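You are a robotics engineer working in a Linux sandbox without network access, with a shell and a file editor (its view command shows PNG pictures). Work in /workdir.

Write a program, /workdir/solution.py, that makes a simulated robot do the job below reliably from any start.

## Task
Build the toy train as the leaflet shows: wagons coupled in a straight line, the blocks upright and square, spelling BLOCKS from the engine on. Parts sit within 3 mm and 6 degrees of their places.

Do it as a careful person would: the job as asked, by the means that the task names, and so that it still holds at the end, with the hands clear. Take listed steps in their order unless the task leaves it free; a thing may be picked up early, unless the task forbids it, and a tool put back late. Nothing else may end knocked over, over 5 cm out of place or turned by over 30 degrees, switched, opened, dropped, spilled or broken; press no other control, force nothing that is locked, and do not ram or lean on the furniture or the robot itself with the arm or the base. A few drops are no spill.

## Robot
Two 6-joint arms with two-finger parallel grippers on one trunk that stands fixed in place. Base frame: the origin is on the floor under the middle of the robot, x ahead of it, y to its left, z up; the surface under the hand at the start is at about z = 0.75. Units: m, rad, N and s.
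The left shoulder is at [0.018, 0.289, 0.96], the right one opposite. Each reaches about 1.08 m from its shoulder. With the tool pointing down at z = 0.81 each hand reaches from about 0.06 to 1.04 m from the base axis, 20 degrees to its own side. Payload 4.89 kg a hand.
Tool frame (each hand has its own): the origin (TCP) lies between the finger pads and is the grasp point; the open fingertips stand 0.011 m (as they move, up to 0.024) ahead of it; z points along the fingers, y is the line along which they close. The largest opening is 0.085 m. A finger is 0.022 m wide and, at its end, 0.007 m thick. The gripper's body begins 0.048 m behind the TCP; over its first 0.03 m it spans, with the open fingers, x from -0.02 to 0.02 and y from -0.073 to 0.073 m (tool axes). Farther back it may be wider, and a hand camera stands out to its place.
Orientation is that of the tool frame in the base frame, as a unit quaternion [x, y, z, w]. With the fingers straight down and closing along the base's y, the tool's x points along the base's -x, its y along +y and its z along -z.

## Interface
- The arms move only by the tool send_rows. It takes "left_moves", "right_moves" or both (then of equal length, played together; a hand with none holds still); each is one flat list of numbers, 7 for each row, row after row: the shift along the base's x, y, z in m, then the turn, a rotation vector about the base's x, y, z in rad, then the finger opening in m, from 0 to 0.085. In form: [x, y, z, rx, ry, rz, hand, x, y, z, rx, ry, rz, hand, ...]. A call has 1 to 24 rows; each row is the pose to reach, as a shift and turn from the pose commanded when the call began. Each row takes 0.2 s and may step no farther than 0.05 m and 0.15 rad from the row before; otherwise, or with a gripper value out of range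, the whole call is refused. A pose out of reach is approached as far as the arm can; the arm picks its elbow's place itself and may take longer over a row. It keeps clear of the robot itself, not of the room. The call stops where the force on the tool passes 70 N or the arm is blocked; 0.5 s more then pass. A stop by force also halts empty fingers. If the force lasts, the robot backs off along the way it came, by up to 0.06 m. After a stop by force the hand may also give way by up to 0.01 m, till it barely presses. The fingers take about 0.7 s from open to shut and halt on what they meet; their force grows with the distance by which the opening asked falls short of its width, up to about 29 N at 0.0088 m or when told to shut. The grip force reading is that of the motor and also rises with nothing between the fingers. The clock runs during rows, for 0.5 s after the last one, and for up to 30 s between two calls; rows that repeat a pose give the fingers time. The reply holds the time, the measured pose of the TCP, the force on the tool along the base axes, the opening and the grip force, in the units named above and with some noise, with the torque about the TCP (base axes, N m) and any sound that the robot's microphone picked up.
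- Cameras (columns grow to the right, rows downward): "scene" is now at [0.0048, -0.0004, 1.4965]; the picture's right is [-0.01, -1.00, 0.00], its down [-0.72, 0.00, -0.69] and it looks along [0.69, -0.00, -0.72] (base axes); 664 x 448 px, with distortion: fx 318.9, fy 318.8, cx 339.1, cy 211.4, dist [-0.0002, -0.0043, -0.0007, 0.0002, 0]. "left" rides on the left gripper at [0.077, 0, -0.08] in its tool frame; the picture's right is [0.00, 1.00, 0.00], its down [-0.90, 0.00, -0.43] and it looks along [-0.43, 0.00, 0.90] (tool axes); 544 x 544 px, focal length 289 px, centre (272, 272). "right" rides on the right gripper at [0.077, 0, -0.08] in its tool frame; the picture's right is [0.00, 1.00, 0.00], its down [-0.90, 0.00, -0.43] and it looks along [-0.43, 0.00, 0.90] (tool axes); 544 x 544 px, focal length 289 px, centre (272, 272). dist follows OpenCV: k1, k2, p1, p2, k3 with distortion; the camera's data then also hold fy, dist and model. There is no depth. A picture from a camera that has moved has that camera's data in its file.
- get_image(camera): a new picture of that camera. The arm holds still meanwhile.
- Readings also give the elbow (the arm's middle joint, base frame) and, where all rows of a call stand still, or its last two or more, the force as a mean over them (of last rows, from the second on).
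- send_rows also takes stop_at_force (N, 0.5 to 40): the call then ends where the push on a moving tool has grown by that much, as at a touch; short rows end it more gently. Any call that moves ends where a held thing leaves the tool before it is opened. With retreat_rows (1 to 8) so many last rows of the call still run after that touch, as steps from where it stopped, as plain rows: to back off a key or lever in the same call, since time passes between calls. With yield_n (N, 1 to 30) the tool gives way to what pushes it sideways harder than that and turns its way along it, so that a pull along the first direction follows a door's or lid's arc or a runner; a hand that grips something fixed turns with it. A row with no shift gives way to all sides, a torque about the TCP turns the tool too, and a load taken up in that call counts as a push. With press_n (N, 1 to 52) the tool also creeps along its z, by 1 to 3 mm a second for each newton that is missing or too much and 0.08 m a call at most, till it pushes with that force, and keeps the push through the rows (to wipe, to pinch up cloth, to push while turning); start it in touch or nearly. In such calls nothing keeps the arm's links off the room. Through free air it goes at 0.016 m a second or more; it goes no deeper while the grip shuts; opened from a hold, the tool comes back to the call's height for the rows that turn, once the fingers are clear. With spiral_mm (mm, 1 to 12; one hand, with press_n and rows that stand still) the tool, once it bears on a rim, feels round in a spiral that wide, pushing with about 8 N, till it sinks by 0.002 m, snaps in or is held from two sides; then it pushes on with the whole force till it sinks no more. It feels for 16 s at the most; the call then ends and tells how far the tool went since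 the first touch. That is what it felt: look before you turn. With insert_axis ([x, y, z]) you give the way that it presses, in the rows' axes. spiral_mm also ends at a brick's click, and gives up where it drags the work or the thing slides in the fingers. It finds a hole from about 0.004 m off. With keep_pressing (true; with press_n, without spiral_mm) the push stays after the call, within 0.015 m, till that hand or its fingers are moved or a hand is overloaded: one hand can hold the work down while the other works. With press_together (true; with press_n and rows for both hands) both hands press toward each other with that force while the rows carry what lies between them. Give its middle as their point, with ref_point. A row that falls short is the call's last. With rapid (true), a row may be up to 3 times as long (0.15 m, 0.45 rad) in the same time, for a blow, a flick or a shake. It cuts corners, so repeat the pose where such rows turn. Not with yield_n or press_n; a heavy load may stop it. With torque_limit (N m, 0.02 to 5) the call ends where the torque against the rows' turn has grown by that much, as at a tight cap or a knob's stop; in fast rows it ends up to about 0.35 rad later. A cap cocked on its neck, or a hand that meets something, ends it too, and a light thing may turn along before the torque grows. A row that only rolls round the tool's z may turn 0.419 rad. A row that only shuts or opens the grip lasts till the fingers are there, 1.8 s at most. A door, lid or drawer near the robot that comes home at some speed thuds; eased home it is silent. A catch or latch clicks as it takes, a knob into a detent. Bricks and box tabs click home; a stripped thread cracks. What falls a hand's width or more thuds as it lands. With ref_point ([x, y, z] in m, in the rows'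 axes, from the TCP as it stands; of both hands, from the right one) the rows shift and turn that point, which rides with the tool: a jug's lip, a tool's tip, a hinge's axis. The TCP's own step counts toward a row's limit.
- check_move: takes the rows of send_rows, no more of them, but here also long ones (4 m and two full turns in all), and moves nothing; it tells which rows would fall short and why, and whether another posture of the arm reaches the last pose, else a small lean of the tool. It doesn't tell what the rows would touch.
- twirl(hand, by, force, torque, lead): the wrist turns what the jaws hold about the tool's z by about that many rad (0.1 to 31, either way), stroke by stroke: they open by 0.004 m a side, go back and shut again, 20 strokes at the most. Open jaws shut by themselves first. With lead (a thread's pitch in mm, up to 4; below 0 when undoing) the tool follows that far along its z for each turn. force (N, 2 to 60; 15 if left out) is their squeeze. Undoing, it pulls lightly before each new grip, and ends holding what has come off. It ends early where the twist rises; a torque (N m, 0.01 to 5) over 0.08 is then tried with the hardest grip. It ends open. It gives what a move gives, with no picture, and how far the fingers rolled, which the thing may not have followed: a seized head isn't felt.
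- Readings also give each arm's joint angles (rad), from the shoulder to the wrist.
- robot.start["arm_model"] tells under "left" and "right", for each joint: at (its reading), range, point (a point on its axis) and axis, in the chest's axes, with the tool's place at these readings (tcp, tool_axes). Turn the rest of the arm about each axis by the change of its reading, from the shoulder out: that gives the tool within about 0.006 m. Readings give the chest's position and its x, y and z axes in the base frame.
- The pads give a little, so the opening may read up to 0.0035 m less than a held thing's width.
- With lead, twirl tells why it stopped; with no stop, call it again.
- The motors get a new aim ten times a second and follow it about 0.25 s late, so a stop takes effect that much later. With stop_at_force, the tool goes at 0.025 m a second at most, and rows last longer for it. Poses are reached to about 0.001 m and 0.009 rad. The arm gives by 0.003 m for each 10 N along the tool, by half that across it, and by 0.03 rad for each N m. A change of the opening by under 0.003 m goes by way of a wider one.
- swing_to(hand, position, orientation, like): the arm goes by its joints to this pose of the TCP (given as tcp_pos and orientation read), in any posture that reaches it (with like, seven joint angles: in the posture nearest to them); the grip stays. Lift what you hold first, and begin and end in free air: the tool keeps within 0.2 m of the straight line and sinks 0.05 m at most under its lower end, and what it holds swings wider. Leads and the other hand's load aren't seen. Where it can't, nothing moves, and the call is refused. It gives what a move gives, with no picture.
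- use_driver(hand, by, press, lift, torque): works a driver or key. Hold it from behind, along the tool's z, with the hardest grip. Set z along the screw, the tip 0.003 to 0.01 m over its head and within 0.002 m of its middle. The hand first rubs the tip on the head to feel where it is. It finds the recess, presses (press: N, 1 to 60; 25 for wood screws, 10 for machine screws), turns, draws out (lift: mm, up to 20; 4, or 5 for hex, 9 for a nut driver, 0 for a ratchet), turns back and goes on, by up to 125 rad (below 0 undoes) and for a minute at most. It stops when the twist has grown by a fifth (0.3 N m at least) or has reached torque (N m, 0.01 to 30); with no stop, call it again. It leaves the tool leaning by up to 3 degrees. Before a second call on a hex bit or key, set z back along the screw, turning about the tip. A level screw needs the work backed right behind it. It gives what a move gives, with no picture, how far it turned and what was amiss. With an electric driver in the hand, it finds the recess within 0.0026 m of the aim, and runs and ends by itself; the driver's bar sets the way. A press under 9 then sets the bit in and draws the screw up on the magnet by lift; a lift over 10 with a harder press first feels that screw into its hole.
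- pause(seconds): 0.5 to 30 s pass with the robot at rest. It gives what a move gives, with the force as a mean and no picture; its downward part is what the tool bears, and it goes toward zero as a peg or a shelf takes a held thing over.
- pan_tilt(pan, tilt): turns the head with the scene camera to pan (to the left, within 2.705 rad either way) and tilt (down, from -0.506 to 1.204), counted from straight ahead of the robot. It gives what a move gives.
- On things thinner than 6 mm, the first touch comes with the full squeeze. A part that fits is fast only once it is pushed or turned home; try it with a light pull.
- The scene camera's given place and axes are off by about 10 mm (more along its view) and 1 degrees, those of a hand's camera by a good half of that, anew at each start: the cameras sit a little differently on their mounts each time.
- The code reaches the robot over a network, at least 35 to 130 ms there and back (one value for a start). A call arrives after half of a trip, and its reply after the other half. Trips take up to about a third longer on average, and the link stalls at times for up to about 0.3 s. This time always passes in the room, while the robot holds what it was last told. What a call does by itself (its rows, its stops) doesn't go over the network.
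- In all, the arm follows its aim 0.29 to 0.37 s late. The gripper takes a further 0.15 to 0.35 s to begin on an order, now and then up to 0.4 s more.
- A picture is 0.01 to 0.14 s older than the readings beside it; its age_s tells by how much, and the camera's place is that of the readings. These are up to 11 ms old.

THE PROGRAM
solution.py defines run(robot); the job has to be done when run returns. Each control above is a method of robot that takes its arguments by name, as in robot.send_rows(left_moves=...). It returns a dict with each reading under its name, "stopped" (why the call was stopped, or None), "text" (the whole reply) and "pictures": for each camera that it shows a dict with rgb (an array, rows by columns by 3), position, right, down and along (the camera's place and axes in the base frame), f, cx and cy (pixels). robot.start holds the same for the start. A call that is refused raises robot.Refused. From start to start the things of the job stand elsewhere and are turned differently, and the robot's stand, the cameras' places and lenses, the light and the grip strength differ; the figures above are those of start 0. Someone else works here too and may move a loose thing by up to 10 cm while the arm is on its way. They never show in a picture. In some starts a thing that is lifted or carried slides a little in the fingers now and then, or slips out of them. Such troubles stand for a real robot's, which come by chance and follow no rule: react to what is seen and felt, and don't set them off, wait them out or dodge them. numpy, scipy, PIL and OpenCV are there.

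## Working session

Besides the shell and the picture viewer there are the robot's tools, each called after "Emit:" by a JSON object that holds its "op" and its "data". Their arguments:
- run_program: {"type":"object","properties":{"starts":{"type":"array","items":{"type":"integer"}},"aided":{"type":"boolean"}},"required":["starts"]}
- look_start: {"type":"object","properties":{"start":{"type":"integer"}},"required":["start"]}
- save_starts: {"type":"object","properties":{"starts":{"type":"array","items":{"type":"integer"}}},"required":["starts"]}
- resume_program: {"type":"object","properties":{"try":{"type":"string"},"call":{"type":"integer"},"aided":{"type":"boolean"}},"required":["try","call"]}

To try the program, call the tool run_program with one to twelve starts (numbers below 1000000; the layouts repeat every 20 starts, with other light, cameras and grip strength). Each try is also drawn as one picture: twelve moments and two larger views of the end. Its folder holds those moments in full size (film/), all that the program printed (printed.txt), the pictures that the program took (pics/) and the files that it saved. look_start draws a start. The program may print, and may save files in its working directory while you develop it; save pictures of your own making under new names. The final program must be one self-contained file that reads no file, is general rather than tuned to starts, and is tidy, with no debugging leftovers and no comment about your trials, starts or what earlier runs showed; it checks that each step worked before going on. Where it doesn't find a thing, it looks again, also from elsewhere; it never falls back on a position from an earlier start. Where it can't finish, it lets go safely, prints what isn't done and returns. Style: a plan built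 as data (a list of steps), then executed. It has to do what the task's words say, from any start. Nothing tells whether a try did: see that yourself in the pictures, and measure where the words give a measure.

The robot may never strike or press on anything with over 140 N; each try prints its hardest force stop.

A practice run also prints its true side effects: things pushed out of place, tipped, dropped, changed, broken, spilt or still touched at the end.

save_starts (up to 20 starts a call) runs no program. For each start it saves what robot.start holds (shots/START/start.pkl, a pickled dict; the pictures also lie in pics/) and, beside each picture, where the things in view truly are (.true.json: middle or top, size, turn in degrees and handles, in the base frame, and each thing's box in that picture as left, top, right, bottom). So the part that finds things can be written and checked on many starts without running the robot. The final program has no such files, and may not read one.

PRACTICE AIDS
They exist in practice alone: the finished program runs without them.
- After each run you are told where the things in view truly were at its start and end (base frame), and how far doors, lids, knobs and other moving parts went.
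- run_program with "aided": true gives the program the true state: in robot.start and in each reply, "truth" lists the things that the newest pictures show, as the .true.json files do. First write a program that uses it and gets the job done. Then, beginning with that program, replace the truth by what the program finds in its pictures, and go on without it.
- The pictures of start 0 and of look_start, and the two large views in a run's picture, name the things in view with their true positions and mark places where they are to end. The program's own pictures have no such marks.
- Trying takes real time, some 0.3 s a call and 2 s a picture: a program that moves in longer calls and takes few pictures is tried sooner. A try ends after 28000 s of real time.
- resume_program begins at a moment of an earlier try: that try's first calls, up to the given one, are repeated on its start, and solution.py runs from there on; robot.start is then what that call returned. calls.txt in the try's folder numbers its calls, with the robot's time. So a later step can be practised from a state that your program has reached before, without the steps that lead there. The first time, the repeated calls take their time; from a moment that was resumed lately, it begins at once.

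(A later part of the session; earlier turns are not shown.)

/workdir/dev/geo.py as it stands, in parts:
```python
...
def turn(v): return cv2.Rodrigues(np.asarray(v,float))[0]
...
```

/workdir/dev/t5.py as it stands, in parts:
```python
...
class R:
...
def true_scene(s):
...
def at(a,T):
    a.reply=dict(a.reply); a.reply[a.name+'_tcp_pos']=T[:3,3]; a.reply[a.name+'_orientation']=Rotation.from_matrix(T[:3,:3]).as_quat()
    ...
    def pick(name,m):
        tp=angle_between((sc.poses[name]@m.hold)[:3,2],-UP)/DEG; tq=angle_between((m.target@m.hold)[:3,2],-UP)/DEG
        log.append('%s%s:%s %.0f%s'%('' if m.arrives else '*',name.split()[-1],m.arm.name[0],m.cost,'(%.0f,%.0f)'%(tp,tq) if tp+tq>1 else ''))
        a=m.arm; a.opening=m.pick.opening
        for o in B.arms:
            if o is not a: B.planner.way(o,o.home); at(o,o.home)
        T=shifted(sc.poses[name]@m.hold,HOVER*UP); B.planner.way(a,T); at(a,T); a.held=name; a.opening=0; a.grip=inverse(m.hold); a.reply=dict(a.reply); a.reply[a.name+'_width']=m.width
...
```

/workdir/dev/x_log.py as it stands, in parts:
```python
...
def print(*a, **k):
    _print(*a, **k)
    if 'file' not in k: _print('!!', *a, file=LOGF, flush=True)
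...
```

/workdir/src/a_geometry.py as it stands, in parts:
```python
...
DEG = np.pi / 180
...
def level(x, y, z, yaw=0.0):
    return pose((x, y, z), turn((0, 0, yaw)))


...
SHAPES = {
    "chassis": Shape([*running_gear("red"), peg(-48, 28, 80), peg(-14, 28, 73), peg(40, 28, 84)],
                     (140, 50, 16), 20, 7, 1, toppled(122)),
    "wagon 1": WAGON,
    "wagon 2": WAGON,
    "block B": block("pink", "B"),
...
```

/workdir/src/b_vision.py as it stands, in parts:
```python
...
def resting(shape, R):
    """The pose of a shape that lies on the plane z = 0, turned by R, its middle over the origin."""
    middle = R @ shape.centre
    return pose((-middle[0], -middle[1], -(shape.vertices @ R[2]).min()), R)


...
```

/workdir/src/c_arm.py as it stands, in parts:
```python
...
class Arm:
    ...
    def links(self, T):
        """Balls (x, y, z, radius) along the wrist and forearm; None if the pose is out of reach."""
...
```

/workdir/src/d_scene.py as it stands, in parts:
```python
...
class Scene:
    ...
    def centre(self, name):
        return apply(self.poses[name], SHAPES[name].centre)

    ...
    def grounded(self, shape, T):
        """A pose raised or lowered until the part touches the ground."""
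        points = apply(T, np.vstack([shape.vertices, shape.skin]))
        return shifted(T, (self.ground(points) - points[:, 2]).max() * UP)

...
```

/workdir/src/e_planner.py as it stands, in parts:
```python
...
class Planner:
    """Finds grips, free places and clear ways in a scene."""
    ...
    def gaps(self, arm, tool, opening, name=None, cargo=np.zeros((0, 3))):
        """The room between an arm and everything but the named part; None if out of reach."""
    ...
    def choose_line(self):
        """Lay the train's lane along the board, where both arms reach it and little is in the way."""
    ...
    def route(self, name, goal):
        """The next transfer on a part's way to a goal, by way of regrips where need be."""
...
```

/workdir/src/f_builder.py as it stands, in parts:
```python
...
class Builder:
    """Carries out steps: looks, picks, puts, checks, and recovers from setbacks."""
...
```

Emit:
{"op": "run_program", "data": {"starts": [241,220,251,224]}}

```text
start 241: the program ran to its end; ended at 1243 s after 559 calls; force stops 0; side effects: none; picture: runs/023_start241/film.png
truly, at the start (base frame, m): red-wheeled engine chassis middle [0.731, 0.002, 0.801], turned -83.0 degrees; train wagon middle [0.749, -0.386, 0.787], turned -13.0 degrees; train wagon middle [0.725, -0.258, 0.787], turned 1.0 degrees; black boiler middle [0.547, 0.06, 0.776], turned 154.0 degrees; red cab middle [0.64, 0.002, 0.782], turned 179.0 degrees; white roof middle [0.536, 0.261, 0.767], turned -76.0 degrees; grey funnel middle [0.916, -0.106, 0.775], turned -125.0 degrees; gold dome middle [0.688, 0.204, 0.77], turned -115.0 degrees; pink peg block middle [0.645, -0.184, 0.777], turned 88.0 degrees; orange peg block middle [0.727, -0.174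, 0.777], turned 23.0 degrees; yellow peg block middle [0.56, -0.351, 0.777], turned 96.0 degrees; green peg block middle [0.87, 0.105, 0.777], turned 100.0 degrees; blue peg block middle [0.631, -0.087, 0.777], turned 65.0 degrees; purple peg block middle [0.548, -0.519, 0.772], turned -22.0 degrees; base tier left door middle [0.604, 0.429, 0.871], turned to 0.0 degrees (shut 0.0, open 150.0); base tier door frame middle [0.713, 0.425, 0.846], turned to 90.0 degrees (shut 0.0, open 90.0)
truly, at the end (base frame, m): red-wheeled engine chassis middle [0.722, 0.176, 0.801], turned -88.0 degrees; train wagon middle [0.727, 0.019, 0.787], turned -88.0 degrees; train wagon middle [0.732, -0.155, 0.787], turned -88.0 degrees; black boiler middle [0.722, 0.218, 0.804], turned 92.0 degrees; red cab middle [0.724, 0.148, 0.81], turned -179.0 degrees; white roof middle [0.723, 0.147, 0.841], turned -88.0 degrees; grey funnel middle [0.721, 0.235, 0.837], turned 24.0 degrees; gold dome middle [0.722, 0.202, 0.832], turned -111.0 degrees; pink peg block middle [0.726, 0.062, 0.805], turned 91.0 degrees; orange peg block middle [0.728, 0.016, 0.805], turned 1.0 degrees; yellow peg block middle [0.729, -0.031, 0.805], turned 92.0 degrees; green peg block middle [0.73, -0.112, 0.805], turned 2.0 degrees; blue peg block middle [0.732, -0.158, 0.805], turned 91.0 degrees; purple peg block middle [0.734, -0.206, 0.805], turned 1.0 degrees; base tier left side panel middle [0.487, 0.636, 0.872], turned to 90.0 degrees (shut 0.0, open 90.0); base tier left door middle [0.604, 0.429, 0.871], turned to 0.0 degrees (shut 0.0, open 150.0)
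truly, parts that move: base tier left door turns from 0 (shut) to 150 (open) degrees: 0 at the start, 0 to 0 on the way, 0 at the end; base tier door frame turns from 0 (shut) to 90 (open) degrees: 90 at the start, 90 to 90 on the way, 90 at the end; base tier front snap bead slides from 0 (shut) to 4 (open) mm: 0 at the start, 0 to 0 on the way, 0 at the end; base tier left side panel turns from 0 (shut) to 90 (open) degrees: 90 at the start, 90 to 90 on the way, 90 at the end; base tier right door turns from 0 (shut) to 150 (open) degrees: 0 at the start, 0 to 0 on the way, 0 at the end
stand chassis: the chassis did not stay where it was put
stand chassis: practice drop of dome
mount funnel: practice drop of funnel
mount funnel: practice drop of funnel
mount dome: practice drop of dome
couple wagon 1: practice topple of wagon 1
couple wagon 2: practice topple of wagon 2
mount block L: practice drop of block L
The train is built.

start 220: the program ran to its end; ended at 1159 s after 421 calls; force stops 0; side effects: none; picture: runs/023_start220/film.png
truly, at the start (base frame, m): red-wheeled engine chassis middle [0.712, -0.109, 0.801], turned 33.0 degrees; train wagon middle [0.887, -0.002, 0.787], turned -90.0 degrees; train wagon middle [0.899, -0.221, 0.787], turned -64.0 degrees; black boiler middle [0.838, 0.387, 0.776], turned -86.0 degrees; red cab middle [0.719, 0.001, 0.782], turned 174.0 degrees; white roof middle [0.795, 0.099, 0.767], turned 146.0 degrees; grey funnel middle [0.682, 0.13, 0.775], turned -43.0 degrees; gold dome middle [0.6, 0.129, 0.77], turned 72.0 degrees; pink peg block middle [0.666, -0.45, 0.773], turned -40.0 degrees; orange peg block middle [0.819, -0.407, 0.777], turned 48.0 degrees; yellow peg block middle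 [0.578, -0.401, 0.774], turned -135.0 degrees; green peg block middle [0.7, 0.332, 0.777], turned -111.0 degrees; blue peg block middle [0.557, -0.254, 0.768], turned 80.0 degrees; purple peg block middle [0.739, -0.292, 0.777], turned 23.0 degrees; sponge middle [0.66, -0.67, 0.766]; blue work board middle [0.792, 0.01, 0.754], turned -90.0 degrees
truly, at the end (base frame, m): red-wheeled engine chassis middle [0.67, 0.178, 0.801], turned -90.0 degrees; train wagon middle [0.887, -0.002, 0.787], turned -90.0 degrees; train wagon middle [0.899, -0.221, 0.787], turned -64.0 degrees; black boiler middle [0.67, 0.221, 0.804], turned -90.0 degrees; red cab middle [0.669, 0.151, 0.81], turned 180.0 degrees; white roof middle [0.795, 0.099, 0.767], turned 146.0 degrees; grey funnel middle [0.671, 0.239, 0.837], turned -69.0 degrees; gold dome middle [0.632, 0.18, 0.771], turned 2.0 degrees; pink peg block middle [0.666, -0.45, 0.773], turned -40.0 degrees; orange peg block middle [0.819, -0.407, 0.777], turned 48.0 degrees; yellow peg block middle [0.578, -0.401, 0.774], turned -135.0 degrees; green peg block middle [0.7, 0.332, 0.777], turned -111.0 degrees; blue peg block middle [0.557, -0.254, 0.768], turned 80.0 degrees; purple peg block middle [0.739, -0.292, 0.777], turned 23.0 degrees
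truly, parts that move: base tier left door turns from 0 (shut) to 150 (open) degrees: 0 at the start, 0 to 0 on the way, 0 at the end; base tier door frame turns from 0 (shut) to 90 (open) degrees: 90 at the start, 90 to 90 on the way, 90 at the end; base tier front snap bead slides from 0 (shut) to 4 (open) mm: 0 at the start, 0 to 0 on the way, 0 at the end; base tier left snap bead slides from 0 (shut) to 4 (open) mm: 0 at the start, 0 to 0 on the way, 0 at the end
stand chassis: the chassis did not stay where it was put
stand chassis: practice drop of funnel
mount funnel: the fingers did not close on the funnel
mount funnel: practice drop of funnel
mount dome: practice drop of dome
mount dome: practice drop of dome
mount dome: there is no way to take the dome
mount dome: the dome is not where it was
mount dome: the dome is not where it was
mount dome: there is no way to take the dome
mount dome: there is no way to take the dome
mount dome: there is no way to take the dome
mount dome: there is no way to take the dome
mount dome: there is no way to take the dome
mount dome: there is no way to take the dome
mount dome: there is no way to take the dome
Giving up: too many tries to mount dome
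Not done: mount dome, mount roof, couple wagon 1, couple wagon 2, mount block B, mount block L, mount block O, mount block C, mount block K, mount block S, inspect, straighten wagon 1, straighten wagon 2

start 251: the program ran to its end; ended at 1013 s after 465 calls; force stops 0; side effects: none; picture: runs/023_start251/film.png
truly, at the start (base frame, m): red-wheeled engine chassis middle [0.762, 0.178, 0.801], turned -90.0 degrees; train wagon middle [0.936, -0.273, 0.787], turned 100.0 degrees; train wagon middle [0.656, -0.014, 0.787], turned -36.0 degrees; black boiler middle [0.937, 0.223, 0.776], turned -175.0 degrees; red cab middle [0.706, 0.436, 0.782], turned 179.0 degrees; white roof middle [0.785, 0.354, 0.767], turned 25.0 degrees; grey funnel middle [0.682, 0.282, 0.775], turned 63.0 degrees; gold dome middle [0.688, 0.204, 0.77], turned -125.0 degrees; pink peg block middle [0.878, -0.133, 0.777], turned 162.0 degrees; orange peg block middle [0.695, -0.426, 0.777], turned -153.0 degrees; yellow peg block middle [0.811, -0.097, 0.777], turned 20.0 degrees; green peg block middle [0.914, 0.119, 0.777], turned -54.0 degrees; blue peg block middle [0.779, -0.4, 0.777], turned 174.0 degrees; purple peg block middle [0.782, -0.231, 0.777], turned 140.0 degrees; base tier left door middle [0.731, 0.487, 0.871], turned to 0.0 degrees (shut 0.0, open 150.0); base tier door frame middle [0.84, 0.487, 0.846], turned to 90.0 degrees (shut 0.0, open 90.0)
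truly, at the end (base frame, m): red-wheeled engine chassis middle [0.642, 0.078, 0.801], turned -90.0 degrees; train wagon middle [0.642, -0.08, 0.787], turned -90.0 degrees; train wagon middle [0.643, -0.253, 0.787], turned -90.0 degrees; black boiler middle [0.642, 0.121, 0.804], turned 91.0 degrees; red cab middle [0.642, 0.05, 0.81], turned -180.0 degrees; white roof middle [0.642, 0.051, 0.841], turned 0.0 degrees; grey funnel middle [0.641, 0.139, 0.837], turned 74.0 degrees; gold dome middle [0.642, 0.105, 0.832], turned -164.0 degrees; pink peg block middle [0.642, -0.036, 0.805], turned -180.0 degrees; orange peg block middle [0.642, -0.083, 0.805], turned -89.0 degrees; yellow peg block middle [0.643, -0.13, 0.805], turned 0.0 degrees; green peg block middle [0.642, -0.209, 0.805], turned -89.0 degrees; blue peg block middle [0.643, -0.256, 0.805], turned -179.0 degrees; purple peg block middle [0.644, -0.303, 0.805], turned 90.0 degrees
truly, parts that move: base tier left door turns from 0 (shut) to 150 (open) degrees: 0 at the start, 0 to 0 on the way, 0 at the end; base tier door frame turns from 0 (shut) to 90 (open) degrees: 90 at the start, 90 to 90 on the way, 90 at the end; base tier front snap bead slides from 0 (shut) to 4 (open) mm: 0 at the start, 0 to 0 on the way, 0 at the end; base tier right door turns from 0 (shut) to 150 (open) degrees: 0 at the start, 0 to 0 on the way, 0 at the end
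stand chassis: practice topple of chassis
mount funnel: practice drop of funnel
mount dome: practice drop of dome
couple wagon 1: practice topple of wagon 1
couple wagon 2: practice topple of wagon 2
couple wagon 2: the wagon 2 slipped out of the fingers
couple wagon 2: the right arm stopped in row 1 (right hand): the held thing left the tool; the commanded pose is now the measured one
mount block S: practice drop of block S
The train is built.

start 224: the program ran to its end; ended at 1415 s after 592 calls; force stops 0; side effects: none; picture: runs/023_start224/film.png
truly, at the start (base frame, m): red-wheeled engine chassis middle [0.612, 0.178, 0.801], turned -90.0 degrees; train wagon middle [0.766, -0.017, 0.787], turned 111.0 degrees; train wagon middle [0.582, -0.097, 0.787], turned 40.0 degrees; black boiler middle [0.525, 0.176, 0.776], turned 137.0 degrees; red cab middle [0.668, 0.313, 0.782], turned 138.0 degrees; white roof middle [0.806, 0.222, 0.767], turned -162.0 degrees; grey funnel middle [0.825, 0.352, 0.775], turned -32.0 degrees; gold dome middle [0.656, 0.414, 0.77], turned 33.0 degrees; pink peg block middle [0.664, -0.218, 0.777], turned -90.0 degrees; orange peg block middle [0.659, -0.422, 0.777], turned 1.0 degrees; yellow peg block middle [0.459, -0.23, 0.777], turned 5.0 degrees; green peg block middle [0.465, 0.096, 0.777], turned -176.0 degrees; blue peg block middle [0.45, -0.305, 0.777], turned 75.0 degrees; purple peg block middle [0.682, -0.313, 0.777], turned -21.0 degrees; base tier left door middle [0.557, 0.482, 0.871], turned to 0.0 degrees (shut 0.0, open 150.0); base tier front snap bead middle [0.666, 0.484, 0.967], slid to 0.0 (shut 0.0, open 0.004)
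truly, at the end (base frame, m): red-wheeled engine chassis middle [0.577, 0.178, 0.801], turned -90.0 degrees; train wagon middle [0.578, 0.021, 0.787], turned -90.0 degrees; train wagon middle [0.579, -0.152, 0.787], turned -90.0 degrees; black boiler middle [0.577, 0.22, 0.804], turned 90.0 degrees; red cab middle [0.577, 0.149, 0.81], turned 90.0 degrees; white roof middle [0.577, 0.15, 0.841], turned -89.0 degrees; grey funnel middle [0.577, 0.238, 0.837], turned 113.0 degrees; gold dome middle [0.577, 0.203, 0.832], turned 108.0 degrees; pink peg block middle [0.577, 0.064, 0.805], turned -90.0 degrees; orange peg block middle [0.578, 0.017, 0.805], turned 1.0 degrees; yellow peg block middle [0.578, -0.03, 0.805], turned 0.0 degrees; green peg block middle [0.578, -0.108, 0.805], turned 180.0 degrees; blue peg block middle [0.58, -0.156, 0.805], turned 90.0 degrees; purple peg block middle [0.579, -0.202, 0.805], turned 0.0 degrees; base tier left door middle [0.557, 0.482, 0.871], turned to 0.0 degrees (shut 0.0, open 150.0); base tier left side panel middle [0.431, 0.683, 0.872], turned to 90.0 degrees (shut 0.0, open 90.0)
truly, parts that move: base tier left door turns from 0 (shut) to 150 (open) degrees: 0 at the start, 0 to 0 on the way, 0 at the end; base tier front snap bead slides from 0 (shut) to 4 (open) mm: 0 at the start, 0 to 0 on the way, 0 at the end; base tier door frame turns from 0 (shut) to 90 (open) degrees: 90 at the start, 90 to 90 on the way, 90 at the end; base tier left side panel turns from 0 (shut) to 90 (open) degrees: 90 at the start, 90 to 90 on the way, 90 at the end; base tier right door turns from 0 (shut) to 150 (open) degrees: 0 at the start, 0 to 0 on the way, 0 at the end
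stand chassis: the chassis slipped out of the fingers
stand chassis: the left arm stopped in row 1 (left hand): the held thing left the tool; the commanded pose is now the measured one
stand chassis: the right arm stopped in row 5 (right hand): the arm was blocked (forearm on something outside); the commanded pose is now the measured one
stand chassis: the right arm stopped in row 2 (right hand): the arm was blocked (forearm on something outside); the commanded pose is now the measured one
stand chassis: the right arm stopped in row 4 (right hand): the arm was blocked (forearm on something outside); the commanded pose is now the measured one
mount funnel: practice drop of funnel
mount funnel: practice drop of funnel
mount dome: practice drop of dome
mount dome: the dome has moved
mount dome: the dome has moved
mount dome: practice drop of dome
couple wagon 1: practice topple of wagon 1
couple wagon 1: the wagon 2 slipped out of the fingers
couple wagon 1: the left arm stopped in row 1 (left hand): the held thing left the tool; the commanded pose is now the measured one
couple wagon 2: practice topple of wagon 2
The train is built.
```

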